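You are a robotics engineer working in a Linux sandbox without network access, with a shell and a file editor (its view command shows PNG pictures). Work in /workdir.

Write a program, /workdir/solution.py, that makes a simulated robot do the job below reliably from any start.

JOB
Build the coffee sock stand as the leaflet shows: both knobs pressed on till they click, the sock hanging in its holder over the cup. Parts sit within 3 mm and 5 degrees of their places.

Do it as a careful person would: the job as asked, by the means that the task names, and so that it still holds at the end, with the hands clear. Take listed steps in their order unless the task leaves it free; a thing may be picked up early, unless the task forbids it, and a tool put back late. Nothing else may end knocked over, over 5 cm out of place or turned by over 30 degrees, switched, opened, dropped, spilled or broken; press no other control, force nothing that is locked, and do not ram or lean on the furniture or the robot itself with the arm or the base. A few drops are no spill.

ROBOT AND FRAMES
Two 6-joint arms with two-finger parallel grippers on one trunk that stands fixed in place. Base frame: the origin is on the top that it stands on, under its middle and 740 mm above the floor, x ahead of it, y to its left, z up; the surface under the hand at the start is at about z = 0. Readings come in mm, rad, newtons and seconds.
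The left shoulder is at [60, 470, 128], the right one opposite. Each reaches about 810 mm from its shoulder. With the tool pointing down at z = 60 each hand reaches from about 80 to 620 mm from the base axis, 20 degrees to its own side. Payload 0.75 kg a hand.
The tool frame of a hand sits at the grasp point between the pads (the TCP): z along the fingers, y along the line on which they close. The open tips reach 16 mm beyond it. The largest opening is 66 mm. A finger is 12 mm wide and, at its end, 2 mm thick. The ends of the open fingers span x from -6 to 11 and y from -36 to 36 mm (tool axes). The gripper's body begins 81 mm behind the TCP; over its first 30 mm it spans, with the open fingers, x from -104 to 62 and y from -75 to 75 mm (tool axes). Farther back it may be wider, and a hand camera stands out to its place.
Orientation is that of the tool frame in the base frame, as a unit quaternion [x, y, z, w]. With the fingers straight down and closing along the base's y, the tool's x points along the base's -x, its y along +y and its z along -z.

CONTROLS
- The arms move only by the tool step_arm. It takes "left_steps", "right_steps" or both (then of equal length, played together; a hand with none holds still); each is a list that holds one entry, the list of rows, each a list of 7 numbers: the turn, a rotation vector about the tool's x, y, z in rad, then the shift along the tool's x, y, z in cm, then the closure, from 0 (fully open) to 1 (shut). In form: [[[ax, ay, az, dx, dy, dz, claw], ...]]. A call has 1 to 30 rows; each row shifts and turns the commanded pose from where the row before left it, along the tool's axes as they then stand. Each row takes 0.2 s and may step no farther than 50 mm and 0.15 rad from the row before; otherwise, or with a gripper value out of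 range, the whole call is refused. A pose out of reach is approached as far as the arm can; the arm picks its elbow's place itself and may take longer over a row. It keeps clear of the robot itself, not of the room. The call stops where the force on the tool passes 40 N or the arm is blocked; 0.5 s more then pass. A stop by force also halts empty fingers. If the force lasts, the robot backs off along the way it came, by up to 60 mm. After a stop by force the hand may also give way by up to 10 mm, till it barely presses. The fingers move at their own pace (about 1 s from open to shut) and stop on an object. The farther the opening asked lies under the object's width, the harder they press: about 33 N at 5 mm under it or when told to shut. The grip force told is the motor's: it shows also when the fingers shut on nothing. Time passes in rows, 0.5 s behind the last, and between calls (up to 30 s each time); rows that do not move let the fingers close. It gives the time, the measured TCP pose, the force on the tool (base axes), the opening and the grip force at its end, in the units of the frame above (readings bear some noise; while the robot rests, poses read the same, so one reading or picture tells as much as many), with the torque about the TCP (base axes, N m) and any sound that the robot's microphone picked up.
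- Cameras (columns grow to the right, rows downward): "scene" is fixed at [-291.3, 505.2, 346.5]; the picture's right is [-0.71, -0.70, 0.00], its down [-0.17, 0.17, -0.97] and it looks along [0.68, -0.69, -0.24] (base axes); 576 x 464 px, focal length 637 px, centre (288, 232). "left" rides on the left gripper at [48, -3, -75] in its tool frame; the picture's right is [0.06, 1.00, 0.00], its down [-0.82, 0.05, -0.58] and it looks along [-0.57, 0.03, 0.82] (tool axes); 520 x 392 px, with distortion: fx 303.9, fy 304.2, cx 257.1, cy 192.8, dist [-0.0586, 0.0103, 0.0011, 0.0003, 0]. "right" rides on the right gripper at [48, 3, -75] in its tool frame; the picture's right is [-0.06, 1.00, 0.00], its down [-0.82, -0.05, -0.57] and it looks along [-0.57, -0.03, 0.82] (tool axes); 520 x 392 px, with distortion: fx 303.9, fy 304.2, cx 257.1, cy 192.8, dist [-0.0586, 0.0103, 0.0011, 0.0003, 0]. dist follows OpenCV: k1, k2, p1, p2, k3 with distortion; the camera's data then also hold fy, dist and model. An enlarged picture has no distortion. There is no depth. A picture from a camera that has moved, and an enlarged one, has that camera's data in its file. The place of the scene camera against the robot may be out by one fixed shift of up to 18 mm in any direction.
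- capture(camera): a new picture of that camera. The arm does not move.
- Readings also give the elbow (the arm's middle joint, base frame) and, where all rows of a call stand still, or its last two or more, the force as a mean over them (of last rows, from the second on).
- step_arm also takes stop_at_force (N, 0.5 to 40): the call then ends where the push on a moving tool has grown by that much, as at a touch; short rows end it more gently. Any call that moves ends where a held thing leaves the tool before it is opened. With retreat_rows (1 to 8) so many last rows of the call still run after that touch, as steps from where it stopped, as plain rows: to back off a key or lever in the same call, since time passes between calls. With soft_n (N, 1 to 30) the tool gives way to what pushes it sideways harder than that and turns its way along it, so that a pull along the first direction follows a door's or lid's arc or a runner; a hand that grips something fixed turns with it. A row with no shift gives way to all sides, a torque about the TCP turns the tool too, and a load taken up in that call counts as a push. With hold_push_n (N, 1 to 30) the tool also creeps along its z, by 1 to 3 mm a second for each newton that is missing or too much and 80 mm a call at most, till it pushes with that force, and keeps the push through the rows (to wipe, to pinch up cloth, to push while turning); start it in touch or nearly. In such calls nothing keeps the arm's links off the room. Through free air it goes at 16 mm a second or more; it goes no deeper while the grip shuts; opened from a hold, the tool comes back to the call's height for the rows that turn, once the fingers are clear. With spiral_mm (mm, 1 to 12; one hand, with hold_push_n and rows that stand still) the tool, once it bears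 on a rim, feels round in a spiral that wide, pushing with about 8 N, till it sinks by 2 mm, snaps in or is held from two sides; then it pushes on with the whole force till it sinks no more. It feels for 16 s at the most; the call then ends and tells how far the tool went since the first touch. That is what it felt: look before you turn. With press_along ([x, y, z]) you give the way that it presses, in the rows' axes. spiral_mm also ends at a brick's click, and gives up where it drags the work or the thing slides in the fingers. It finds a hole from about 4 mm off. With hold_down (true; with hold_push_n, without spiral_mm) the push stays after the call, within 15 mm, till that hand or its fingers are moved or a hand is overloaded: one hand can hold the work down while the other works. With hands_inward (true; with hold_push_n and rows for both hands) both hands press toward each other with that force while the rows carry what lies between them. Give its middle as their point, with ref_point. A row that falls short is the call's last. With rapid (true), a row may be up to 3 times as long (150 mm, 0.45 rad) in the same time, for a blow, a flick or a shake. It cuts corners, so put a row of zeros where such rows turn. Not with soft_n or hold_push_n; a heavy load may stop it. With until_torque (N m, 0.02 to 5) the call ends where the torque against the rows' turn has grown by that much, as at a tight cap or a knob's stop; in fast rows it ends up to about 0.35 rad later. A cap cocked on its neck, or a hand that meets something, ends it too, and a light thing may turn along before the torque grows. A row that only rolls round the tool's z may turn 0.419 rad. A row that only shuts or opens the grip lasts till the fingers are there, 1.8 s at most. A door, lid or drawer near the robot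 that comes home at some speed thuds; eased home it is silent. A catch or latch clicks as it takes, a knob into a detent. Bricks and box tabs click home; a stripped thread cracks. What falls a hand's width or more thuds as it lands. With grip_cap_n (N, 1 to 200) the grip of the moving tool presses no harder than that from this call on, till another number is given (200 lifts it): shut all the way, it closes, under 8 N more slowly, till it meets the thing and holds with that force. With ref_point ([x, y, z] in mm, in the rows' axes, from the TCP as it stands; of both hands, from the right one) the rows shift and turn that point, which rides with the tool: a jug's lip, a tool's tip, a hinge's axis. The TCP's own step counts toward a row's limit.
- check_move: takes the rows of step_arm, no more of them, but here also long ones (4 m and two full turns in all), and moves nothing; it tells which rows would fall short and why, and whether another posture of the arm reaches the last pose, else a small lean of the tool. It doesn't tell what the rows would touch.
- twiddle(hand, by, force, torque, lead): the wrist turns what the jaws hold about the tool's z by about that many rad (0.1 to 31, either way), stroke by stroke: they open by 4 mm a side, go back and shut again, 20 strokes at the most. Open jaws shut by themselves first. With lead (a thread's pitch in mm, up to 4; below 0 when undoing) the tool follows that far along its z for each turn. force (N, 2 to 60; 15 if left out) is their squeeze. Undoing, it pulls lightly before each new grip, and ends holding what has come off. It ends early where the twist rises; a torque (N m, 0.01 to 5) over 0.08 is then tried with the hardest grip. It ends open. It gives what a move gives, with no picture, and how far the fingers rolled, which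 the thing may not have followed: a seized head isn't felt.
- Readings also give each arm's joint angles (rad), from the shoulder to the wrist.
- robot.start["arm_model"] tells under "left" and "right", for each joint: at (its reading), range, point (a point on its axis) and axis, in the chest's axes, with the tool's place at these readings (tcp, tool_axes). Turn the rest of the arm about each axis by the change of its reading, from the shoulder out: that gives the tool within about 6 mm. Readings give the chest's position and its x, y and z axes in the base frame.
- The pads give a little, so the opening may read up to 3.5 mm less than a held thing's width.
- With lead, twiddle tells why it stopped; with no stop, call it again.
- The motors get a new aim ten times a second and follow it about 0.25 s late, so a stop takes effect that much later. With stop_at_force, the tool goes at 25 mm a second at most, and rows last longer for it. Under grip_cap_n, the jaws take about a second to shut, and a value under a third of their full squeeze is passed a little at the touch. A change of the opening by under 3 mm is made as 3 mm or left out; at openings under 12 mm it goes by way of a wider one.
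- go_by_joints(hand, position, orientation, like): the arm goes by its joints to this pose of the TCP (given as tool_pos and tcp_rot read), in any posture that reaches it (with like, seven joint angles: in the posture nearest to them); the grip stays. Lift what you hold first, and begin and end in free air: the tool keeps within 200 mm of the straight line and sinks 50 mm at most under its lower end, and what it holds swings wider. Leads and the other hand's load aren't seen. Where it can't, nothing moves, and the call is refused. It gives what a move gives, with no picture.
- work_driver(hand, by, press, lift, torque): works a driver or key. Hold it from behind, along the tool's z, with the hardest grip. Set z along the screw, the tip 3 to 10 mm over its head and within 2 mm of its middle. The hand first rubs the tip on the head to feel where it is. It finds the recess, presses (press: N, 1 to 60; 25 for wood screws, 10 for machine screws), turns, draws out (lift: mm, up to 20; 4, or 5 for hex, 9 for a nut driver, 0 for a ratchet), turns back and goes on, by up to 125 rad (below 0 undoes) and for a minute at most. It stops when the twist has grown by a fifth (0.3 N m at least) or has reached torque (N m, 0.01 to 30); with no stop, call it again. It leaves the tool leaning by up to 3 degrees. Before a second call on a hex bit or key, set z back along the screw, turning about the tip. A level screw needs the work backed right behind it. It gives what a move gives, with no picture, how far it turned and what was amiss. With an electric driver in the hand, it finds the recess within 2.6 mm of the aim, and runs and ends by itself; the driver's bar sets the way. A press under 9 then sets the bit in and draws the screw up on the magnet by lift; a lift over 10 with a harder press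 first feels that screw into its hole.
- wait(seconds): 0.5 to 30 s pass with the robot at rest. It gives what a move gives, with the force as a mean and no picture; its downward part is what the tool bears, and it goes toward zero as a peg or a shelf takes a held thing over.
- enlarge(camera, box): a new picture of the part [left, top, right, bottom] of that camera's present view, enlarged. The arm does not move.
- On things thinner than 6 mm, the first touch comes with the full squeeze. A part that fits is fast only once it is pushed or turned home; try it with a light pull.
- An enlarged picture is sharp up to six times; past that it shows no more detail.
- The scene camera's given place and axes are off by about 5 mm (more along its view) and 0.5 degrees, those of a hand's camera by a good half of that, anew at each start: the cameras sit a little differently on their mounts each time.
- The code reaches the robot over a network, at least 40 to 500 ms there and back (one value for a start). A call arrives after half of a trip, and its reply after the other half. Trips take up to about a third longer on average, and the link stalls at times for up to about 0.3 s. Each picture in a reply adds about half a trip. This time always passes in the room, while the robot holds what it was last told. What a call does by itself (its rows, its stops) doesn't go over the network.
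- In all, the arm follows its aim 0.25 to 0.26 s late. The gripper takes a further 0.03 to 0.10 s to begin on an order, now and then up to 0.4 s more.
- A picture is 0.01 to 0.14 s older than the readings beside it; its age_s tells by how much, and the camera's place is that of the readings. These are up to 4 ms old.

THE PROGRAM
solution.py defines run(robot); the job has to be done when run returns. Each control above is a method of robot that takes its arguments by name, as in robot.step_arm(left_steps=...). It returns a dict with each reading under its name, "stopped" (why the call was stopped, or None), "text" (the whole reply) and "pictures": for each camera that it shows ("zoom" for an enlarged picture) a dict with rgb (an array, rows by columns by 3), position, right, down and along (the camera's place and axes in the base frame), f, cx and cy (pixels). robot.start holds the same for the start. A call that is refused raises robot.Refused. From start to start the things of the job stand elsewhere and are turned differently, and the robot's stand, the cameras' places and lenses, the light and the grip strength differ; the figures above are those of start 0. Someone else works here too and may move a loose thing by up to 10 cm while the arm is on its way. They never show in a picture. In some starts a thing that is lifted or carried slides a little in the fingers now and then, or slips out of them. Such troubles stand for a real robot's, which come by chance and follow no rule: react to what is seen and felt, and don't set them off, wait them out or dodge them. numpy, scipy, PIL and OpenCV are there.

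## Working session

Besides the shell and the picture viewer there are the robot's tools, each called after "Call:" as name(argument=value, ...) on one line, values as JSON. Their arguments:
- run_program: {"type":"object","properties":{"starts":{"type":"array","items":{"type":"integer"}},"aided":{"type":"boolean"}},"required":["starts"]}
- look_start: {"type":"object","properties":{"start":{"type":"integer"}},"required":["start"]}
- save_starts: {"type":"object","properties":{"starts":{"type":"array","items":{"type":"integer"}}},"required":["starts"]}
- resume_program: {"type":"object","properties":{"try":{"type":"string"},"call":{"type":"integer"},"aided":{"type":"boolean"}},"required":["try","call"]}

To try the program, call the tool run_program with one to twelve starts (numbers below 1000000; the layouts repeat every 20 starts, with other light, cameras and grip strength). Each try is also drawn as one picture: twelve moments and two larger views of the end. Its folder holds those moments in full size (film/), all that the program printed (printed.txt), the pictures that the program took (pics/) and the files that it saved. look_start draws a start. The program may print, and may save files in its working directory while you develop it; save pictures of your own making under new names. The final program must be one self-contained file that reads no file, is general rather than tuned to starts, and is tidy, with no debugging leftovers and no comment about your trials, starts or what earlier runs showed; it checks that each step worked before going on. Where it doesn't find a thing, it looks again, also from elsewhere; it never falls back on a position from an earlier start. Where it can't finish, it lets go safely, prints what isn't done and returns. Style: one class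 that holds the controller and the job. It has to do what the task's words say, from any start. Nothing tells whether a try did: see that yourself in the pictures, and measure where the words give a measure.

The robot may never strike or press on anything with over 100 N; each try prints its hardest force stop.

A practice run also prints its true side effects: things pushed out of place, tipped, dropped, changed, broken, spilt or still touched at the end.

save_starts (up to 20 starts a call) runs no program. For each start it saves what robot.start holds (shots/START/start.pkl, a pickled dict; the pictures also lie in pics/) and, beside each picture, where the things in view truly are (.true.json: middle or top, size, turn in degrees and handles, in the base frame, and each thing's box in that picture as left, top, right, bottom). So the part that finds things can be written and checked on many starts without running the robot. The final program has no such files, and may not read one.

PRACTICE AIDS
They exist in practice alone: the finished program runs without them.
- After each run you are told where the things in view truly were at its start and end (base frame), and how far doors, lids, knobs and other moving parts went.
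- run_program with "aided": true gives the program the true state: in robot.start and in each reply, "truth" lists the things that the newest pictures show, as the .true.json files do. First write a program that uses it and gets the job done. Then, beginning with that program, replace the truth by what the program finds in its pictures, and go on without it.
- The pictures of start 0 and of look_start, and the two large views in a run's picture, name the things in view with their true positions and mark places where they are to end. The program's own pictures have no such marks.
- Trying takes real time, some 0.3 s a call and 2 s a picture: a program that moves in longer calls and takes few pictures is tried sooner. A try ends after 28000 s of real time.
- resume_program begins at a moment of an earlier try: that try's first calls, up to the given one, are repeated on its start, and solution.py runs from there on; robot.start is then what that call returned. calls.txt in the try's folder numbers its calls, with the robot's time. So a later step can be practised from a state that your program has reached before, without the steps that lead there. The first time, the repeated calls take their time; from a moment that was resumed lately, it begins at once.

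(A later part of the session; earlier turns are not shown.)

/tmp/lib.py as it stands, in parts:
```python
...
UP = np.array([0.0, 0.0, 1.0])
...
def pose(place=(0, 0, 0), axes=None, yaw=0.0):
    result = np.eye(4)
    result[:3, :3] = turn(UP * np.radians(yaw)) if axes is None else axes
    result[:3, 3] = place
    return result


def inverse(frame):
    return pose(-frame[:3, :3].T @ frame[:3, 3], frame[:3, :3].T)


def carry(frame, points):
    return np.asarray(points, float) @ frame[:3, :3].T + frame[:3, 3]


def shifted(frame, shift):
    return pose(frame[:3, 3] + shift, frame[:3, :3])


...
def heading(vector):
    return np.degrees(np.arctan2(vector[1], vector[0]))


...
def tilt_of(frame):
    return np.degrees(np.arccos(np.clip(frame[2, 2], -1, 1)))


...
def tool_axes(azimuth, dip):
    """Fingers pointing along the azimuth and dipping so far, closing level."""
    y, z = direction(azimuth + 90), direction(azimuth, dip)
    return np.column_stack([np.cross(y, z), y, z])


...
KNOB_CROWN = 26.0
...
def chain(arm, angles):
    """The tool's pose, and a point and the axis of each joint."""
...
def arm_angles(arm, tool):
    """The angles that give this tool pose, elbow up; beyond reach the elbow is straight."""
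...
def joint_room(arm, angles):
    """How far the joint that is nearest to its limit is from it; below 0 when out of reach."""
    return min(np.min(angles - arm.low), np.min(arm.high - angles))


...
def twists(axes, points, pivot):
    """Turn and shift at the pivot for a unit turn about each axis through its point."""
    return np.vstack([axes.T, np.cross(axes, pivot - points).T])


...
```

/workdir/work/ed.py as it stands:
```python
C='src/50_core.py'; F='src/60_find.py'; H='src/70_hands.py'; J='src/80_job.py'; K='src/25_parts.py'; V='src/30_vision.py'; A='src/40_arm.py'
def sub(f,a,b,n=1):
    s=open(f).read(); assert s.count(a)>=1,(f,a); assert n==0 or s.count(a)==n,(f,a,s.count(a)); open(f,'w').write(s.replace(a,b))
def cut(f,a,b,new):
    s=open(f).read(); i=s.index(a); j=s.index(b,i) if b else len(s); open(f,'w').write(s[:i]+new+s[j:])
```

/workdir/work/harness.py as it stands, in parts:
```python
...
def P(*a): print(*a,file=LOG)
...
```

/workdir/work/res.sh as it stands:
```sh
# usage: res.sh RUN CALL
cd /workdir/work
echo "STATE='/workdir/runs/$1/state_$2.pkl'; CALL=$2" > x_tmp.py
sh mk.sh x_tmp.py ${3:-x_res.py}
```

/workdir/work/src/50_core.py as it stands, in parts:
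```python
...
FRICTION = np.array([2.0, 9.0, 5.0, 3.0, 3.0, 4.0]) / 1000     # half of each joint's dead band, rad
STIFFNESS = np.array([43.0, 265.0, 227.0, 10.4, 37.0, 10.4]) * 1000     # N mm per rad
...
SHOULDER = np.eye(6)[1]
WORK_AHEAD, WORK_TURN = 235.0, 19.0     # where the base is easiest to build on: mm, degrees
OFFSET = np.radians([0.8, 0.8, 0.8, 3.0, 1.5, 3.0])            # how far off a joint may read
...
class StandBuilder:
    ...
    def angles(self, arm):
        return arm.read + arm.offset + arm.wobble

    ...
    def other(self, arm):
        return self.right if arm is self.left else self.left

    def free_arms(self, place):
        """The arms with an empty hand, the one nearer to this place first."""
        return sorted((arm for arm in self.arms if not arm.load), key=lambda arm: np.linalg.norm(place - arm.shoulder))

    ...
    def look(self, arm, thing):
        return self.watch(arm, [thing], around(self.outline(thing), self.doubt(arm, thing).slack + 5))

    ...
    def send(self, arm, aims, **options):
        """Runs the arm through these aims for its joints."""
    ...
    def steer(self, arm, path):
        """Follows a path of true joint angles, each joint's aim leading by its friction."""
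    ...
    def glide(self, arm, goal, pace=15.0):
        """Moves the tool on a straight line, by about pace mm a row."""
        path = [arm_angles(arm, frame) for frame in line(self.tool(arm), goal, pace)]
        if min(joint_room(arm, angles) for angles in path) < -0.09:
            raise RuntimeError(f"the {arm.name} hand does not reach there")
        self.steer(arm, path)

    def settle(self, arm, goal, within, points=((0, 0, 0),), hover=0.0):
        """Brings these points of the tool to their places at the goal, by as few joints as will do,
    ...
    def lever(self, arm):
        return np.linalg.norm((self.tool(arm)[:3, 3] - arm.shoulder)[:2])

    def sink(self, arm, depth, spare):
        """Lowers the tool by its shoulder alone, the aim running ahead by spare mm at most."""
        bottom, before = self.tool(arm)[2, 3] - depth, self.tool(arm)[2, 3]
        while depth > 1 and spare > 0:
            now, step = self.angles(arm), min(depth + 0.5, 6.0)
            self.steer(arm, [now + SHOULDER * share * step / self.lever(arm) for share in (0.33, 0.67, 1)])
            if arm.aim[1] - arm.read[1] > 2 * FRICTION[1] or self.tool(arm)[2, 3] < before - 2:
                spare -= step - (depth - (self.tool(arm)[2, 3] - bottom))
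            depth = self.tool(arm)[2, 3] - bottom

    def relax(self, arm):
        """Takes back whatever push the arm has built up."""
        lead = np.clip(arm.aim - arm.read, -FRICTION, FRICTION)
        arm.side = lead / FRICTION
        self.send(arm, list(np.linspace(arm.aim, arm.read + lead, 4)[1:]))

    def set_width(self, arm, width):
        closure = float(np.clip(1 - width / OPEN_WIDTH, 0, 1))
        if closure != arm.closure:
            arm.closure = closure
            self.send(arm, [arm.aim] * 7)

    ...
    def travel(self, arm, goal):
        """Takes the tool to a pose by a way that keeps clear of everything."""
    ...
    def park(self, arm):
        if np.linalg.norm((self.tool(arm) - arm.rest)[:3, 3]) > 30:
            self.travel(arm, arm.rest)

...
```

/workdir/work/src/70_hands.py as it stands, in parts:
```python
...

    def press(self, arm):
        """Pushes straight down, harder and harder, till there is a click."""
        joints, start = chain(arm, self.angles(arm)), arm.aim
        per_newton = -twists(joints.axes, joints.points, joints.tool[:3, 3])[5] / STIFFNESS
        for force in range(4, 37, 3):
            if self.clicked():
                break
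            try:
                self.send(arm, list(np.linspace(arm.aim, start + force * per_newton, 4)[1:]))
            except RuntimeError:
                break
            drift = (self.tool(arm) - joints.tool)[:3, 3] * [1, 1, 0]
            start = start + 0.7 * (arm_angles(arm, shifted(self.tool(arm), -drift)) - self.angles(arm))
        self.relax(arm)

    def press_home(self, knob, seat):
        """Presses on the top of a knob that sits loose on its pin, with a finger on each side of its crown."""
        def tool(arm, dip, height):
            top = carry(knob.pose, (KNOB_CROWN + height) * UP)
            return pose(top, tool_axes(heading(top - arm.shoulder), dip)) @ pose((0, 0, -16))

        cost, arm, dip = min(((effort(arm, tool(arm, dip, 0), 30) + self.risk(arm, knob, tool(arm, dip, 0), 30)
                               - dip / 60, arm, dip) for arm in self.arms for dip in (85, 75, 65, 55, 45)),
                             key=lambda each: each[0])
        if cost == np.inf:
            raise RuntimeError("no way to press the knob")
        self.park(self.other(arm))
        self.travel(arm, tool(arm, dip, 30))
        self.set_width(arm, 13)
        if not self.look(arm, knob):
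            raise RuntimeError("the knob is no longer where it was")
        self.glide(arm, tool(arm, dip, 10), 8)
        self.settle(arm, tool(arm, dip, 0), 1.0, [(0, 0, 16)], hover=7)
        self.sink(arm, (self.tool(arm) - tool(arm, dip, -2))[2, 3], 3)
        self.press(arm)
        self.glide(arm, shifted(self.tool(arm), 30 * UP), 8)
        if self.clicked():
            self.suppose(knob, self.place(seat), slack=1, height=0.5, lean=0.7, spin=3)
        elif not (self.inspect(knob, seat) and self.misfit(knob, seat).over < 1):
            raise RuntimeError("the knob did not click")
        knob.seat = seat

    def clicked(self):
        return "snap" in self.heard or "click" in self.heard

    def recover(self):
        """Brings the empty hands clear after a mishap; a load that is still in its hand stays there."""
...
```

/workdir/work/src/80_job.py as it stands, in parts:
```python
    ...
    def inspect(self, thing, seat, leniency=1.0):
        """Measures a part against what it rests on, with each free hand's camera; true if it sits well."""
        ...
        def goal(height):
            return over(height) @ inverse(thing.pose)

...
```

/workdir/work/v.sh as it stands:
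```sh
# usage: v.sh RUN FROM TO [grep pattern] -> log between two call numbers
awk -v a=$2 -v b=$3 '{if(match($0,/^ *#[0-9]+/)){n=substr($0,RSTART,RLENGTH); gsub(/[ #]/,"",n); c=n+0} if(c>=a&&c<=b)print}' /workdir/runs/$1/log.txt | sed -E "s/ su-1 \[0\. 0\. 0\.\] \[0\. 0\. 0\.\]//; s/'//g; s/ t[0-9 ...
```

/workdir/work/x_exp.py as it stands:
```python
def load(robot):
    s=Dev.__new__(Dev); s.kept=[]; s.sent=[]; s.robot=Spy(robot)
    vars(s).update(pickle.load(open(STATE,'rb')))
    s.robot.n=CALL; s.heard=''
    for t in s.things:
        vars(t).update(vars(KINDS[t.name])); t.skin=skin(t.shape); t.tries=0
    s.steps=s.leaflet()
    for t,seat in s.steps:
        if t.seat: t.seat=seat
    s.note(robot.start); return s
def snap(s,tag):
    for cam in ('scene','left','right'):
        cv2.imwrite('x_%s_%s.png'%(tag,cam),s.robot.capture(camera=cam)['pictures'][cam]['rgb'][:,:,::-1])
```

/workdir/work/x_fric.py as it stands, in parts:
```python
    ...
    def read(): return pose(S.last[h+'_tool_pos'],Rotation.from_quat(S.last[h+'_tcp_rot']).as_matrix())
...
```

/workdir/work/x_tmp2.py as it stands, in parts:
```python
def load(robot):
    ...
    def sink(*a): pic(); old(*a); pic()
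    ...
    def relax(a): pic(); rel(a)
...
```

View /workdir/work/g.png

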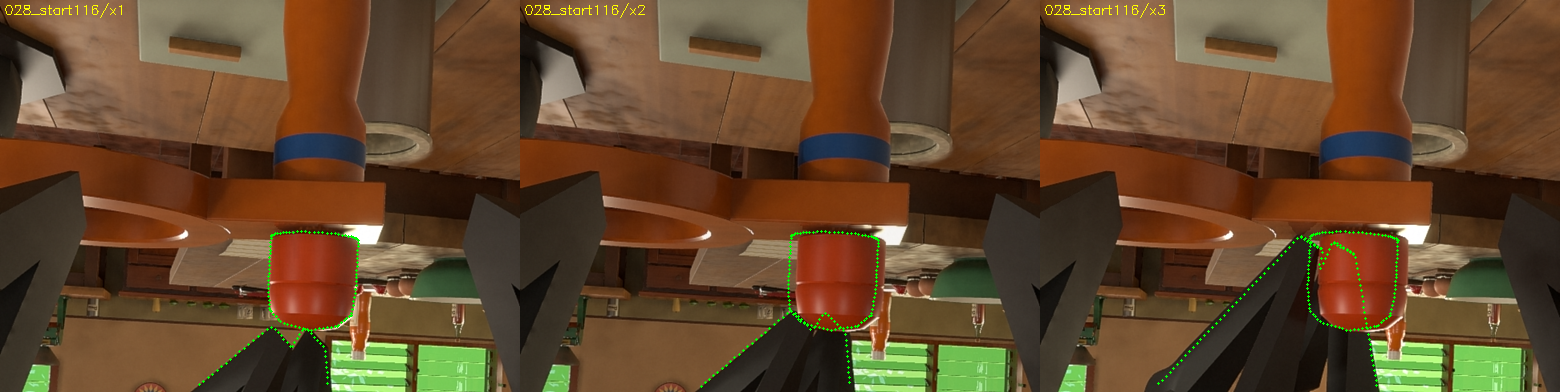

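```bash
cd /workdir/work; cp -r src src_027; cat > e1.py <<'E'
from ed import *
cut(H,'    def press(self, arm):','    def clicked(self):','''    def press(self, arm):
        """Pushes straight down, harder and harder, till there is a click or the hand slides off."""
        joints, start = chain(arm, self.angles(arm)), arm.aim
        per_newton = -twists(joints.axes, joints.points, joints.tool[:3, 3])[5] / STIFFNESS
        for force in range(4, 37, 3):
            drift = (self.tool(arm) - joints.tool)[:3, 3]
            if self.clicked() or drift[2] < -8:
                break
            start = start + 0.7 * (arm_angles(arm, shifted(self.tool(arm), drift * [-1, -1, 0])) - self.angles(arm))
            self.send(arm, list(np.linspace(arm.aim, start + force * per_newton, 4)[1:]))

    def press_home(self, knob, seat):
        """Presses on a knob that sits loose on its pin, with a finger tip on each side of its crown.
        The hand stands as steeply as the arm allows, or the tips would slide off."""
        def tool(arm, dip, height):
            top = carry(knob.pose, (KNOB_CROWN + height) * UP)
            return pose(top, tool_axes(heading(top - arm.shoulder), dip)) @ pose((-PRESS_AT[0], 0, -16))

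        arm, dip = next(((arm, dip) for dip in range(86, 60, -2) for arm in self.free_arms(knob.pose[:3, 3])
                         if joint_room(arm, arm_angles(arm, tool(arm, dip, 12))) > 0.18), (None, 0))
        if not arm:
            raise RuntimeError("no way to press the knob")
        self.park(self.other(arm))
        self.travel(arm, tool(arm, dip - 8, 32))
        self.set_width(arm, 13)
        if not self.look(arm, knob):
            raise RuntimeError("the knob is no longer where it was")
        self.glide(arm, tool(arm, dip, 11), 6)
        self.look(arm, knob)
        self.feed(arm, lambda: tool(arm, dip, 0), [(0, 0, 16)], 2, 3)
        try:
            self.press(arm)
        finally:
            if self.clicked():
                knob.seat = seat
            self.relax(arm)
            self.set_width(arm, knob.opening)
            self.glide(arm, tool(arm, dip - 8, 32), 8)
        if not knob.seat:
            raise RuntimeError("the knob did not click")

''')
cut(C,'    def sink(self, arm, depth, spare):','    def relax(self, arm):','''    def sink(self, arm, depth, spare, pace=6.0):
        """Lowers the tool by its shoulder alone. Where something is in the way, the aim runs ahead
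        by spare mm at most; gives how much of that is left."""
        bottom, before = self.tool(arm)[2, 3] - depth, self.tool(arm)[2, 3]
        while depth > 1 and spare > 0:
            now, step = self.angles(arm), min(depth + 0.5, pace)
            self.steer(arm, [now + SHOULDER * share * step / self.lever(arm) for share in (0.33, 0.67, 1)])
            if arm.aim[1] - arm.read[1] > 2 * FRICTION[1] or self.tool(arm)[2, 3] < before - 2:
                spare -= step - (depth - (self.tool(arm)[2, 3] - bottom))
            depth = self.tool(arm)[2, 3] - bottom
        return spare

    def height_over(self, arm, goal, points):
        return np.mean(carry(self.tool(arm), points) - carry(goal, points), 0)[2]

    def feed(self, arm, goal, points, depth, spare):
        """Lowers these points of the tool through their places at the goal and so much deeper.
        On the way there it goes by small steps and lines them up after each, for the joints wander."""
        for _ in range(8):
            height = self.height_over(arm, goal(), points)
            if height < -1 or spare <= 0:
                break
            self.settle(arm, goal(), 1.0, points, hover=max(height, 1.0))
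            height = self.height_over(arm, goal(), points)
            spare = min(spare, self.sink(arm, max(height - 2.5, 2.5), spare))
        self.sink(arm, self.height_over(arm, goal(), points) + depth, spare)

''')
sub(C,'WORK_AHEAD, WORK_TURN =','PRESS_AT = [3.0]\nWORK_AHEAD, WORK_TURN =')
E
python e1.py; cat > x_e1.py <<'E'
def run(robot):
    s=load(robot); knob,seat=[(t,q) for t,q in s.steps if not t.seat][0]
    s.inspect(knob,seat); [s.park(a) for a in s.arms]
    s.clicked=lambda: False; old=s.press
    def press(arm):
        t0=s.tool(arm); s.heard=''
        joints, start = chain(arm, s.angles(arm)), arm.aim
        per_newton = -twists(joints.axes, joints.points, joints.tool[:3, 3])[5] / STIFFNESS; out=[]
        for force in range(4, 32, 3):
            drift = (s.tool(arm) - joints.tool)[:3, 3]
            if drift[2] < -8: break
            start = start + 0.7 * (arm_angles(arm, shifted(s.tool(arm), drift * [-1, -1, 0])) - s.angles(arm))
            s.send(arm, list(np.linspace(arm.aim, start + force * per_newton, 4)[1:])); out.append('%.0f/%.0f'%(arm.force[2],(s.tool(arm)-t0)[2,3]))
        loc=carry(inverse(t0),carry(knob.pose,KNOB_CROWN*UP))
        P('EXP at',PRESS_AT,arm.name,'r %.0f dip %.0f'%(s.lever(arm),tilt_of(t0)-90),'crown in tool',loc,' '.join(out),s.heard)
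    s.press=press
    for at in (3,0,6,-3,9,3):
        PRESS_AT[0]=at
        try: s.press_home(knob,seat)
        except RuntimeError as e:
            if 'click' not in str(e): P('EXP',e); s.recover()
E
cat x_exp.py x_e1.py > x_tmp2.py; sh res.sh 027_start116 409 x_tmp2.py; for r in 119 130 115; do grep SAVED ../runs/027_start$r/log.txt | awk '{printf "%s:%s ",$3,$5}'; echo; done
```

```text
0:6 0:47 0:81 0:96 0:134 1:138 2:238 3:290 4:336 5:443 5:530 5:577 5:630 5:678 5:725 5:771 5:821 5:872 5:920 
0:6 0:55 0:87 1:91 2:142 3:249 4:294 5:369 5:446 5:499 5:547 5:594 5:647 5:696 5:745 5:797 5:844 
0:6 0:56 0:82 0:110 1:114 2:166 3:219 4:263 5:327 5:434 5:480 6:510 7:579 8:632 
```

Call:
resume_program(try="027_start116", call=409, aided=true)

```text
start 116: the program ran to its end; ended at 922 s after 147 calls; force stops 2, the hardest at 40 N; side effects: none; picture: runs/029_start116/film.png
truly, at the start (base frame, mm): sock stand base middle [290.0, -53.0, 18.0], turned 51.0 degrees; turned post middle [400.0, 245.0, 121.0], turned -90.0 degrees; turned post middle [400.0, 170.0, 121.0], turned -90.0 degrees; sock holder middle [295.0, -300.0, 26.0], turned -90.0 degrees; coffee sock middle [410.0, -289.0, 71.0], turned -90.0 degrees; little enamel cup middle [295.0, 146.0, 39.0], turned -90.0 degrees; post knob middle [275.0, 255.0, 24.0], turned -90.0 degrees; post knob middle [355.0, 177.0, 24.0], turned 121.0 degrees; post board middle [340.0, 190.0, 15.0], turned -90.0 degrees; sock board middle [350.0, -300.0, 55.0], turned -90.0 degrees; sock stand leaflet middle [630.0, 12.0, 133.0], turned -90.0 degrees
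truly, at the end (base frame, mm): sock stand base middle [239.0, -57.0, 18.0], turned 18.0 degrees; turned post middle [168.0, -81.0, 121.0], turned -152.0 degrees; turned post middle [310.0, -34.0, 121.0], turned -147.0 degrees; sock holder middle [239.0, -58.0, 211.0], turned 18.0 degrees; coffee sock middle [410.0, -289.0, 71.0], turned -90.0 degrees; little enamel cup middle [253.0, -68.0, 59.0], turned -46.0 degrees; post knob middle [275.0, 255.0, 24.0], turned -90.0 degrees; post knob middle [310.0, -34.0, 231.0], turned 45.0 degrees; sock board middle [350.0, -300.0, 55.0], turned -90.0 degrees; post board middle [340.0, 190.0, 15.0], turned -90.0 degrees
```

```bash
cd /workdir/work; grep EXP ../runs/029_start116/log.txt; W=130 sh v.sh 029_start116 424 452; grep STOP ../runs/029_start116/log.txt | cut -c1-200
```

```text
EXP at [3] right r 510 dip 83 crown in tool [ 3.1  1.1 21.1] 9/-5 19/-6 11/-6 10/-6 10/-5 21/-6 20/-5 20/-6 20/-5 37/-5 snap
EXP at [0] right r 508 dip 83 crown in tool [ 1.5 -0.7 15.7] 14/0 12/0 17/0 20/0 16/0 20/0 23/0 20/0 27/-0 24/1 
EXP the right arm was stopped: stopped in row 3 (right hand): the force on the tool passed its limit at 40 N (the readings are from after the stop); the commanded pose is now the measured one
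EXP at [-3] right r 503 dip 85 crown in tool [-3.6  1.7 25.2] 3/-6 5/-9 
EXP at [9] right r 513 dip 80 crown in tool [ 8.5 -1.  35. ] 3/-5 -0/-10 
EXP the right arm was stopped: stopped in row 2 (right hand): the force on the tool passed its limit at 40 N (the readings are from after the stop); the commanded pose is now the measured one
 #424 r 8 glide [310.4 -32.4 272.3] lag [-1 0 15 6 -8 4] F [-6 -13 -8] w 13.6 
#425 R knob ok s1.00 n84 sl5 su1 [-0.1 0.5 -0. ] [0.6 0.8 -0.2] -> (311.8 -32.5 218.6) y-86.9 t0.8 T(311 -33 232 40 0)
 #426 r 2 settle [310.7 -33.4 271.2] lag [-1 -2 16 -1 -7 -7] F [-7 -12 -8] w 13.6 
 #427 r 4 sink [312.5 -32.7 266.2] lag [-1 0 16 5 -7 0] F [-6 -10 -5] w 13.6 
 #428 r 4 sink [312.5 -32.6 265.9] lag [-1 6 15 5 -6 0] F [-1 -2 1] w 13.6 
 #429 r 3 press [312.5 -30.7 260.7] lag [-3 7 14 6 3 0] F [0 0 9] w 13.6 
 #430 r 3 press [311.3 -32.7 259.7] lag [-4 17 9 6 5 -1] F [6 11 19] w 14.0 
 #431 r 3 press [311.3 -32.7 259.7] lag [-6 26 7 7 10 -2] F [-2 -1 11] w 13.6 [(heard, snap)] 
 #432 r 3 press [311.8 -33.6 259.8] lag [-3 33 9 1 8 -2] F [-3 -4 10] w 13.6 
 #433 r 3 press [311.6 -33.6 260.6] lag [-3 36 20 1 1 0] F [-6 -9 10] w 13.6 
 #434 r 3 press [311.4 -33.8 259.7] lag [-4 49 9 1 8 2] F [2 4 21] w 13.6 
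 #435 r 3 press [311.3 -34.5 260.5] lag [-4 62 3 2 11 1] F [-2 -2 20] w 13.6 
 #436 r 3 press [311.9 -33.5 259.8] lag [-5 69 3 3 12 -1] F [-4 -6 20] w 13.6 
 #437 r 3 press [311.7 -32.1 260.5] lag [-4 70 17 -4 9 -1] F [-5 -10 20] w 13.6 
 #438 r 3 press [311.6 -32.3 260.4] lag [-5 78 18 -3 13 -3] F [4 9 37] w 14.0 
EXP at [3] right r 510 dip 83 crown in tool [3.1 1.1 21.1] 9/-5 19/-6 11/-6 10/-6 10/-5 21/-6 20/-5 20/-6 20/-5 37/-5 snap
 #439 r 3 relax [312.7 -32.7 260.3] lag [-2 0 21 3 -9 0] F [-4 -5 1] w 13.6 
 #440 r 7 set_width [314.8 -33.1 258.9] lag [2 -4 23 3 -9 2] F [0 0 1] w 43.8 
 #441 r 9 glide [309.6 -30.3 284.5] lag [1 -36 18 3 -11 1] F [6 10 4] w 43.8 
 #443 r 2 travel [309.5 -35.6 292.8] lag [-3 -38 23 5 -10 -1] F [7 12 7] w 43.8 
 #444 r 7 set_width [309.3 -35.5 292.8] lag [-3 -38 23 4 -10 -1] F [4 10 4] w 12.6 
#445 R knob ok s0.98 n95 sl6 su1 [0.1 0.3 0. ] [-1.3 1. -2. ] -> (311.8 -32.5 218.6) y-86.9 t0.8 T(310 -34 231 41 0)
 #446 r 9 glide [307.5 -37.9 280.1] lag [0 11 -10 2 7 3] F [-5 -9 -5] w 12.6 
#447 R knob ok s0.95 n78 sl5 su0 [0.1 0.1 0. ] [0.6 0.7 -0.7] -> (311.8 -32.5 218.6) y-86.9 t0.8 T(310 -34 231 41 0)
 #448 r 2 settle [308.5 -38.6 280.4] lag [0 0 11 -1 -7 2] F [-2 -4 -2] w 12.6 
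 #449 r 4 sink [310. -37.5 274.9] lag [0 5 4 3 -1 2] F [-5 -8 -5] w 12.6 
 #450 r 4 sink [310.2 -37.2 268.1] lag [0 9 -5 3 -1 2] F [-8 -12 -8] w 12.6 
 #451 r 4 sink [311.2 -35.5 263.2] lag [0 9 -3 3 0 2] F [-6 -13 -7] w 12.6 
 #452 r 2 settle [309.9 -34.2 262.8] lag [0 7 -1 5 0 9] F [-6 -12 -8] w 12.6 
  #492 t812 r 3 press [314.4 -28.2 261.1] lag [0 0 0 0 0 0] F [1 3 5] w 12.6 [('stops so far', '1, the hardest at 40 N')]  STOP stopped in row 3 (right hand): the force on the tool passed its limit at
  #549 t908 r 3 press [310.2 -30.7 260.8] lag [0 0 0 0 0 0] F [ 7 12 12] w 12.6 [('stops so far', '2, the hardest at 40 N')]  STOP stopped in row 2 (right hand): the force on the tool passed its limit
```

```bash
cd /workdir/work; W=110 sh v.sh 029_start116 470 552 "^ #|EXP" | grep -v -E "set_width|relax" | sed 's/ w 1[23].*//'
```

```text
 #471 r 2 travel [311.4 -32.4 294.2] lag [1 -23 1 9 -1 4] F [6 9 5] w 43.8 
 #474 r 9 glide [309.7 -31.7 281.2] lag [-5 15 -16 4 9 -1] F [-6 -12 -8]
 #476 r 2 settle [311.7 -34.1 281.6] lag [-3 15 -14 -1 12 6] F [-3 -4 -2]
 #477 r 2 settle [310.1 -34.2 280.8] lag [-3 11 -9 3 5 1] F [-6 -11 -8]
 #478 r 4 sink [311.1 -32.3 273.6] lag [-3 9 -9 3 5 0] F [-4 -9 -4]
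 #479 r 4 sink [311.5 -31.5 271.7] lag [-3 16 -7 3 5 0] F [-2 -3 1]
 #480 r 4 sink [313.1 -29.5 262.9] lag [-3 9 -4 5 3 0] F [-5 -12 -6]
 #481 r 4 sink [313.5 -28.7 261.9] lag [-3 13 -4 5 6 0] F [-3 -7 -3]
 #482 r 4 sink [313.5 -28. 261.4] lag [-3 17 -6 3 10 0] F [1 2 6]
 #483 r 4 sink [313.8 -28.2 261.4] lag [-3 20 -6 5 10 0] F [0 -2 4]
 #484 r 4 sink [313.7 -28.4 262. ] lag [-3 23 -4 5 8 0] F [-4 -7 3]
 #485 r 3 press [313.8 -28.3 262. ] lag [-3 25 11 5 4 1] F [-2 -4 10]
 #486 r 3 press [313.7 -28.7 261.5] lag [-1 38 2 1 15 1] F [5 9 24]
 #487 r 3 press [313.4 -30.1 261.7] lag [-1 38 17 3 1 3] F [-5 -10 10]
 #488 r 3 press [313.5 -29.9 262.3] lag [0 52 9 3 9 4] F [-5 -9 13]
 #489 r 3 press [313.2 -30.4 262.3] lag [1 65 1 3 14 5] F [0 -3 20]
 #490 r 3 press [313.7 -29.5 261.3] lag [1 75 -6 3 22 3] F [-5 -12 17]
 #491 r 3 press [313.8 -29.3 260.8] lag [2 74 9 2 12 4] F [-6 -12 19]
 #492 r 3 press [314.4 -28.2 261.1] lag [0 0 0 0 0 0] F [1 3 5]
 #495 r 8 glide [313.4 -31.1 287.2] lag [3 -24 14 1 -14 -1] F [6 13 6] w 43.8 
EXP the right arm was stopped: stopped in row 3 (right hand): the force on the tool passed its limit at 40 N (
 #499 r 14 travel [221.7 -308.9 332. ] lag [9 0 2 -8 4 9] F [3 4 5] w 43.8 
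 #501 r 14 travel [305.1 -37.1 289. ] lag [2 15 -11 1 -3 1] F [-4 -10 -6] w 43.8 
 #504 r 9 glide [307.1 -36. 271.2] lag [-4 10 -1 3 1 0] F [-8 -12 -8]
 #506 r 2 settle [308.6 -38.5 271.4] lag [-2 6 8 -5 -3 2] F [-5 -10 -6]
 #507 r 4 sink [309.8 -38.4 269.3] lag [-2 14 6 0 -1 0] F [-2 -4 0]
 #508 r 3 press [309.9 -38.1 263.3] lag [-2 13 6 0 -2 0] F [1 3 3]
 #509 r 3 press [310.4 -39.3 260.7] lag [0 17 3 1 -2 0] F [2 2 5]
EXP at [-3] right r 503 dip 85 crown in tool [-3.6 1.7 25.2] 3/-6 5/-9 
 #512 r 8 glide [307.7 -37.2 284. ] lag [3 -26 9 -1 -9 1] F [7 13 7] w 43.8 
 #514 r 3 travel [312.3 -30. 294.5] lag [2 -18 -5 -4 0 5] F [6 11 8] w 43.8 
 #517 r 9 glide [310.7 -28.4 282.3] lag [-2 11 1 0 -5 2] F [-7 -12 -7]
 #519 r 2 settle [312.9 -30.9 281.8] lag [-2 11 0 -3 0 3] F [-3 -6 -2]
 #520 r 2 settle [312.3 -31.9 278.4] lag [-2 15 -18 6 9 -5] F [4 6 6]
 #521 r 2 settle [311.4 -31.2 283. ] lag [0 11 -2 -2 -2 2] F [-6 -12 -8]
 #522 r 4 sink [311.8 -30. 280.5] lag [0 12 7 -3 -7 2] F [-1 -3 0]
 #523 r 3 press [311.8 -30. 275.3] lag [0 18 -1 -4 1 2] F [1 1 3]
 #524 r 3 press [312.2 -29.6 270.6] lag [0 15 3 -3 0 2] F [-2 -2 0]
EXP at [9] right r 513 dip 80 crown in tool [8.5 -1. 35. ] 3/-5 -0/-10 
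 #527 r 8 glide [314.3 -27.9 288.4] lag [2 -28 16 -2 -15 1] F [8 12 6] w 43.8 
 #529 r 2 travel [310.2 -34.1 293.9] lag [3 -22 -1 -1 0 -1] F [4 6 2] w 43.8 
 #532 r 9 glide [308.1 -33.6 280.4] lag [2 22 -18 0 9 3] F [-6 -12 -8]
 #534 r 2 settle [309.3 -35.7 280.2] lag [2 22 -18 -6 11 0] F [-3 -5 -2]
 #535 r 4 sink [311.3 -35. 273.7] lag [2 13 -5 1 -1 0] F [-7 -12 -8]
 #536 r 4 sink [311.8 -34.1 270.1] lag [2 18 -5 1 -1 0] F [-2 -5 -2]
 #537 r 4 sink [313. -31.9 264.1] lag [2 18 -5 1 3 0] F [-4 -8 -4]
 #538 r 2 settle [311.1 -31.6 263. ] lag [2 20 -12 4 9 -3] F [3 4 4]
 #539 r 4 sink [310.1 -31.2 261.3] lag [0 26 -18 4 11 -2] F [2 3 4]
 #540 r 3 press [309.1 -31. 261.3] lag [0 32 -8 -1 8 4] F [-5 -8 3]
 #541 r 3 press [310. -31.9 261.3] lag [0 34 1 0 2 2] F [-4 -8 5]
 #542 r 3 press [310.7 -32.2 261.7] lag [1 42 4 4 4 3] F [-4 -9 7]
 #543 r 3 press [310.6 -31.4 261.6] lag [2 43 14 2 1 4] F [-5 -10 10]
 #544 r 3 press [310.3 -31.9 260.9] lag [3 49 16 2 1 5] F [-2 -3 18]
 #545 r 3 press [310.2 -32.1 261.5] lag [4 53 26 2 -4 5] F [1 3 23]
 #546 r 3 press [310.1 -32.1 261.3] lag [4 61 25 2 -2 6] F [-4 -10 16]
 #547 r 3 press [310.1 -32.2 261.3] lag [5 70 23 2 1 5] F [-4 -9 22]
 #548 r 3 press [309.1 -31.8 261.3] lag [4 75 29 2 -2 3] F [0 -5 26]
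 #549 r 3 press [310.2 -30.7 260.8] lag [0 0 0 0 0 0] F [7 12 12]
 #552 r 8 glide [311.7 -32.8 285.4] lag [-1 -27 14 -2 -12 1] F [7 13 7] w 43.8 
EXP the right arm was stopped: stopped in row 2 (right hand): the force on the tool passed its limit at 40 N (
```

```bash
cd /workdir/work; cat > e1.py <<'E'
from ed import *
cut(C,'    def sink(self, arm, depth, spare, pace=6.0):','    def relax(self, arm):','''    def sink(self, arm, depth, spare, guide=None):
        """Lowers the tool by its shoulder alone, calling the guide before each step.
        Where something is in the way, the aim runs ahead by spare mm at most."""
        bottom, moving = self.tool(arm)[2, 3] - depth, False
        for _ in range(40):
            if self.tool(arm)[2, 3] < bottom + 1 or spare <= 0:
                break
            if guide:
                guide()
            now, before = self.angles(arm), self.tool(arm)[2, 3]
            step = np.clip(before - bottom + 0.5, 1, 4 if guide else 6)
            self.steer(arm, [now + SHOULDER * share * step / self.lever(arm) for share in (0.33, 0.67, 1)])
            sunk = before - self.tool(arm)[2, 3]
            if moving or arm.aim[1] - arm.read[1] > 2 * FRICTION[1]:
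                spare -= step - sunk
            moving = moving or sunk > 1.5

    def feed(self, arm, goal, points, depth, spare):
        """Lowers these points of the tool through their places at the goal and so much deeper.
        Till they are there, they are lined up after each step, for the joints wander."""
        def height():
            return np.mean(carry(self.tool(arm), points) - carry(goal, points), 0)[2]

        def guide():
            if height() > -1:
                self.settle(arm, goal, 1.1, points, hover=max(height(), 0.5))

        self.sink(arm, height() + depth, spare, guide)

''')
cut(H,'    def press(self, arm):','    def press_home(','''    def press(self, arm, lowest):
        """Pushes straight down, harder and harder, till there is a click or the tool slides too low."""
        joints, start = chain(arm, self.angles(arm)), arm.aim
        levers = twists(joints.axes, joints.points, joints.tool[:3, 3])[5]
        for force in range(4, 60, 3):
            height = self.tool(arm)[2, 3]
            spent = (joints.tool[2, 3] - height) / np.sum(levers ** 2 / STIFFNESS)
            if self.clicked() or height < lowest or force - spent > 35:
                break
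            self.send(arm, list(np.linspace(arm.aim, start - force * levers / STIFFNESS, 4)[1:]))

''')
sub(H,'tool(arm, dip, 12))) > 0.18','tool(arm, dip, 12))) > 0.28')
sub(H,'''        self.glide(arm, tool(arm, dip, 11), 6)
        self.look(arm, knob)
        self.feed(arm, lambda: tool(arm, dip, 0), [(0, 0, 16)], 2, 3)
        try:
            self.press(arm)
''','''        self.glide(arm, tool(arm, dip, 12), 6)
        self.look(arm, knob)
        self.feed(arm, tool(arm, dip, 2), [(0, 0, 16)], 1, 5)
        try:
            self.press(arm, tool(arm, dip, -9)[2, 3])
''')
E
python e1.py; cat > x_e1.py <<'E'
def run(robot):
    s=load(robot); knob,seat=[(t,q) for t,q in s.steps if not t.seat][0]
    s.inspect(knob,seat); [s.park(a) for a in s.arms]
    s.clicked=lambda: False; old=s.press
    def press(arm,low):
        t0=s.tool(arm); s.heard=''; n=len(s.sent); loc=carry(inverse(t0),carry(knob.pose,KNOB_CROWN*UP))
        try: old(arm,low)
        finally: P('EXP at',PRESS_AT,arm.name,'r %.0f dip %.0f el %.2f'%(s.lever(arm),tilt_of(t0)-90,arm.read[2]),'crown',loc,' '.join('%.0f'%np.linalg.norm(e[3]) for e in s.sent[n:]),'drift',(s.tool(arm)-t0)[:3,3],s.heard)
    s.press=press
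    for at in (3,0,6,-3,9,3):
        PRESS_AT[0]=at
        try: s.press_home(knob,seat)
        except RuntimeError as e:
            if 'click' not in str(e): P('EXP',str(e)[:90]); s.recover()
E
cat x_exp.py x_e1.py > x_tmp2.py; sh res.sh 027_start130 446 x_tmp2.py
```

```text
(no output)
```

Call:
resume_program(try="027_start130", call=446, aided=true)

```text
start 130: the program ran to its end; ended at 852 s after 193 calls; force stops 6, the hardest at 42 N; side effects: none; picture: runs/030_start130/film.png
truly, at the start (base frame, mm): sock stand base middle [273.0, -11.0, 18.0], turned -29.0 degrees; turned post middle [350.0, 295.0, 121.0], turned -90.0 degrees; turned post middle [350.0, 220.0, 121.0], turned -90.0 degrees; sock holder middle [221.0, -289.0, 26.0], turned -87.0 degrees; coffee sock middle [351.0, -297.0, 68.0], turned 78.0 degrees; little enamel cup middle [245.0, 196.0, 39.0], turned -90.0 degrees; post knob middle [235.0, 277.0, 24.0], turned -77.0 degrees; post knob middle [283.0, 305.0, 24.0], turned -90.0 degrees; post board middle [290.0, 240.0, 15.0], turned -90.0 degrees; sock board middle [276.0, -286.0, 55.0], turned -87.0 degrees; sock stand leaflet middle [607.0, 101.0, 133.0], turned -91.0 degrees
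truly, at the end (base frame, mm): sock stand base middle [245.0, -23.0, 18.0], turned 17.0 degrees; turned post middle [174.0, -45.0, 121.0], turned -134.0 degrees; turned post middle [317.0, -1.0, 121.0], turned -148.0 degrees; sock holder middle [245.0, -23.0, 211.0], turned 17.0 degrees; coffee sock middle [351.0, -297.0, 68.0], turned 78.0 degrees; little enamel cup middle [256.0, -35.0, 59.0], turned -49.0 degrees; post knob middle [235.0, 277.0, 24.0], turned -77.0 degrees; post knob middle [316.0, -1.0, 231.0], turned 23.0 degrees; sock board middle [276.0, -286.0, 55.0], turned -87.0 degrees; post board middle [290.0, 240.0, 15.0], turned -90.0 degrees
```

```bash
cd /workdir/work; grep EXP ../runs/030_start130/log.txt
```

```text
EXP at [3] left r 524 dip 76 el 0.53 crown [ 2.5 -0.1 17.7] 6 9 24 25 28 22 21 27 28 6 drift [-2.8  8.8 -2.2] snap
EXP the left arm was stopped: stopped in row 3 (left hand): the force on the tool passed its l
EXP at [0] left r 523 dip 76 el 0.56 crown [ 0.6  1.2 17.7] 6 13 16 23 20 19 25 26 27 31 5 drift [-2.1  8.7 -1.5] 
EXP the left arm was stopped: stopped in row 3 (left hand): the force on the tool passed its l
EXP at [6] left r 531 dip 75 el 0.49 crown [ 6.8 -0.1 17.2] 20 14 12 14 21 21 20 28 10 drift [-1.6  6.9 -1.8] 
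EXP the left arm was stopped: stopped in row 3 (left hand): the force on the tool passed its l
EXP at [-3] left r 520 dip 77 el 0.53 crown [-2.8  1.2 17.6] 17 20 11 23 20 16 25 25 28 39 6 drift [-0.9  8.6 -1.6] 
EXP the left arm was stopped: stopped in row 3 (left hand): the force on the tool passed its l
EXP at [9] left r 534 dip 73 el 0.55 crown [11.1 -0.1 16.7] 5 9 21 22 23 20 33 32 4 drift [-3.2  6.5 -2.1] 
EXP the left arm was stopped: stopped in row 3 (left hand): the force on the tool passed its l
EXP at [3] left r 527 dip 75 el 0.53 crown [ 3.6 -0.1 17.5] 10 9 23 24 24 17 32 32 32 8 drift [-4.6  5.8 -1.6] 
EXP the left arm was stopped: stopped in row 3 (left hand): the force on the tool passed its l
```

```bash
cd /workdir/work; W=120 sh v.sh 030_start130 0 510 "^ #|EXP" | grep -E "sink|press|settle|EXP" | sed 's/ w 1[23]\.[0-9]//' | head -48; grep -n "PRESS_AT" src/*.py
```

```text
 #463 l 2 settle [313.2 3.6 272.9] lag [5 12 -15 -9 5 2] F [-6 11 -7] 
 #464 l 4 sink [313.6 2.7 270.5] lag [5 9 -5 -9 -2 2] F [-5 11 -6] 
 #465 l 2 settle [311.9 1.8 270.5] lag [5 9 -5 -2 2 6] F [1 -3 4] 
 #466 l 2 settle [314.2 3.8 268.1] lag [5 9 -12 -4 6 4] F [1 -3 3] 
 #467 l 2 settle [311.9 2.1 268.1] lag [5 9 -12 -5 1 5] F [-3 4 -2] 
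 #468 l 2 settle [314.3 3. 269.4] lag [5 9 -8 -6 1 2] F [-2 4 -1] 
 #469 l 2 settle [311.9 2.1 268. ] lag [3 9 -12 -1 8 3] F [2 -5 3] 
 #470 l 2 settle [314.2 4.5 268.9] lag [3 9 -8 -5 1 -1] F [-2 4 -2] 
 #471 l 2 settle [311.5 2. 269.2] lag [3 9 -8 -3 -4 8] F [-4 7 -3] 
 #472 l 2 settle [314.1 1.7 267.7] lag [3 7 -10 1 3 6] F [1 -4 4] 
 #473 l 2 settle [313.4 2.2 267.5] lag [3 7 -10 -6 11 6] F [2 -3 2] 
 #474 l 4 sink [312.9 3.1 265.6] lag [3 15 -15 -6 8 6] F [2 -2 2] 
 #475 l 2 settle [313.3 2.4 265.7] lag [3 12 -10 -6 -4 6] F [-5 10 -6] 
 #476 l 4 sink [314.6 0. 263.1] lag [3 17 -17 -6 12 6] F [4 -7 10] 
 #477 l 2 settle [313.4 2.2 262.4] lag [3 17 -17 -6 14 6] F [1 0 4] 
 #478 l 4 sink [313.4 2.2 262.4] lag [3 19 -17 -6 14 6] F [2 -4 9] 
 #479 l 3 press [312.5 3. 262.7] lag [3 27 -9 -3 12 6] F [-2 4 4] 
 #480 l 3 press [312.2 3.5 260.8] lag [3 31 -7 -2 13 6] F [-2 5 7] [(heard, snap)] 
 #481 l 3 press [312.2 4.4 261.2] lag [3 37 0 -3 12 6] F [5 -8 22] 
 #482 l 3 press [312.5 6. 260.3] lag [1 47 -5 -3 17 6] F [4 -8 23] 
 #483 l 3 press [312.3 7.1 260.2] lag [1 56 -6 -4 20 1] F [5 -8 27] 
 #484 l 3 press [311.9 7.9 260.7] lag [1 59 7 -3 13 -1] F [-2 6 21] 
 #485 l 3 press [310.8 10. 260.2] lag [1 66 11 -3 5 -1] F [-2 7 20] 
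 #486 l 3 press [311.2 9.9 259.9] lag [1 72 15 -4 11 -1] F [-2 6 26] 
 #487 l 3 press [311.4 10.8 260.1] lag [1 78 20 -6 11 -1] F [-3 8 27] 
 #488 l 3 press [310.6 11. 260.2] lag [0 0 0 0 0 0] F [0 -2 6] STOP stopped in row 3 (left hand): the force on th
EXP at [3] left r 524 dip 76 el 0.53 crown [2.5 -0.1 17.7] 6 9 24 25 28 22 21 27 28 6 drift [-2.8 8.8 -2.2] snap
EXP the left arm was stopped: stopped in row 3 (left hand): the force on the tool passed its l
 #502 l 2 settle [311.5 6. 270.2] lag [1 12 -5 2 1 -4] F [-5 10 -6] 
 #503 l 4 sink [312.6 5.4 266. ] lag [-1 11 -5 4 1 -4] F [-6 10 -6] 
 #504 l 2 settle [311. 4.1 266. ] lag [-1 11 -5 1 3 -2] F [-6 9 -6] 
 #505 l 4 sink [311.3 3.6 262.8] lag [-1 12 -3 1 0 -2] F [-6 11 -7] 
 #506 l 4 sink [311. 3.1 261.7] lag [-1 15 -3 3 0 -2] F [-1 3 -1] 
 #507 l 3 press [312.4 3.7 260.5] lag [-3 23 -1 1 9 -2] F [-3 4 4] 
 #508 l 3 press [312.1 4.3 260.5] lag [-3 27 7 1 6 -2] F [3 -4 12] 
 #509 l 3 press [312.1 5.4 261.2] lag [-3 37 8 -2 10 -2] F [2 -1 16] 
 #510 l 3 press [311.6 6.3 260.6] lag [-3 43 11 -1 9 -2] F [4 -7 22] 
src/50_core.py:9:PRESS_AT = [3.0]
src/70_hands.py:152:            return pose(top, tool_axes(heading(top - arm.shoulder), dip)) @ pose((-PRESS_AT[0], 0, -16))
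```

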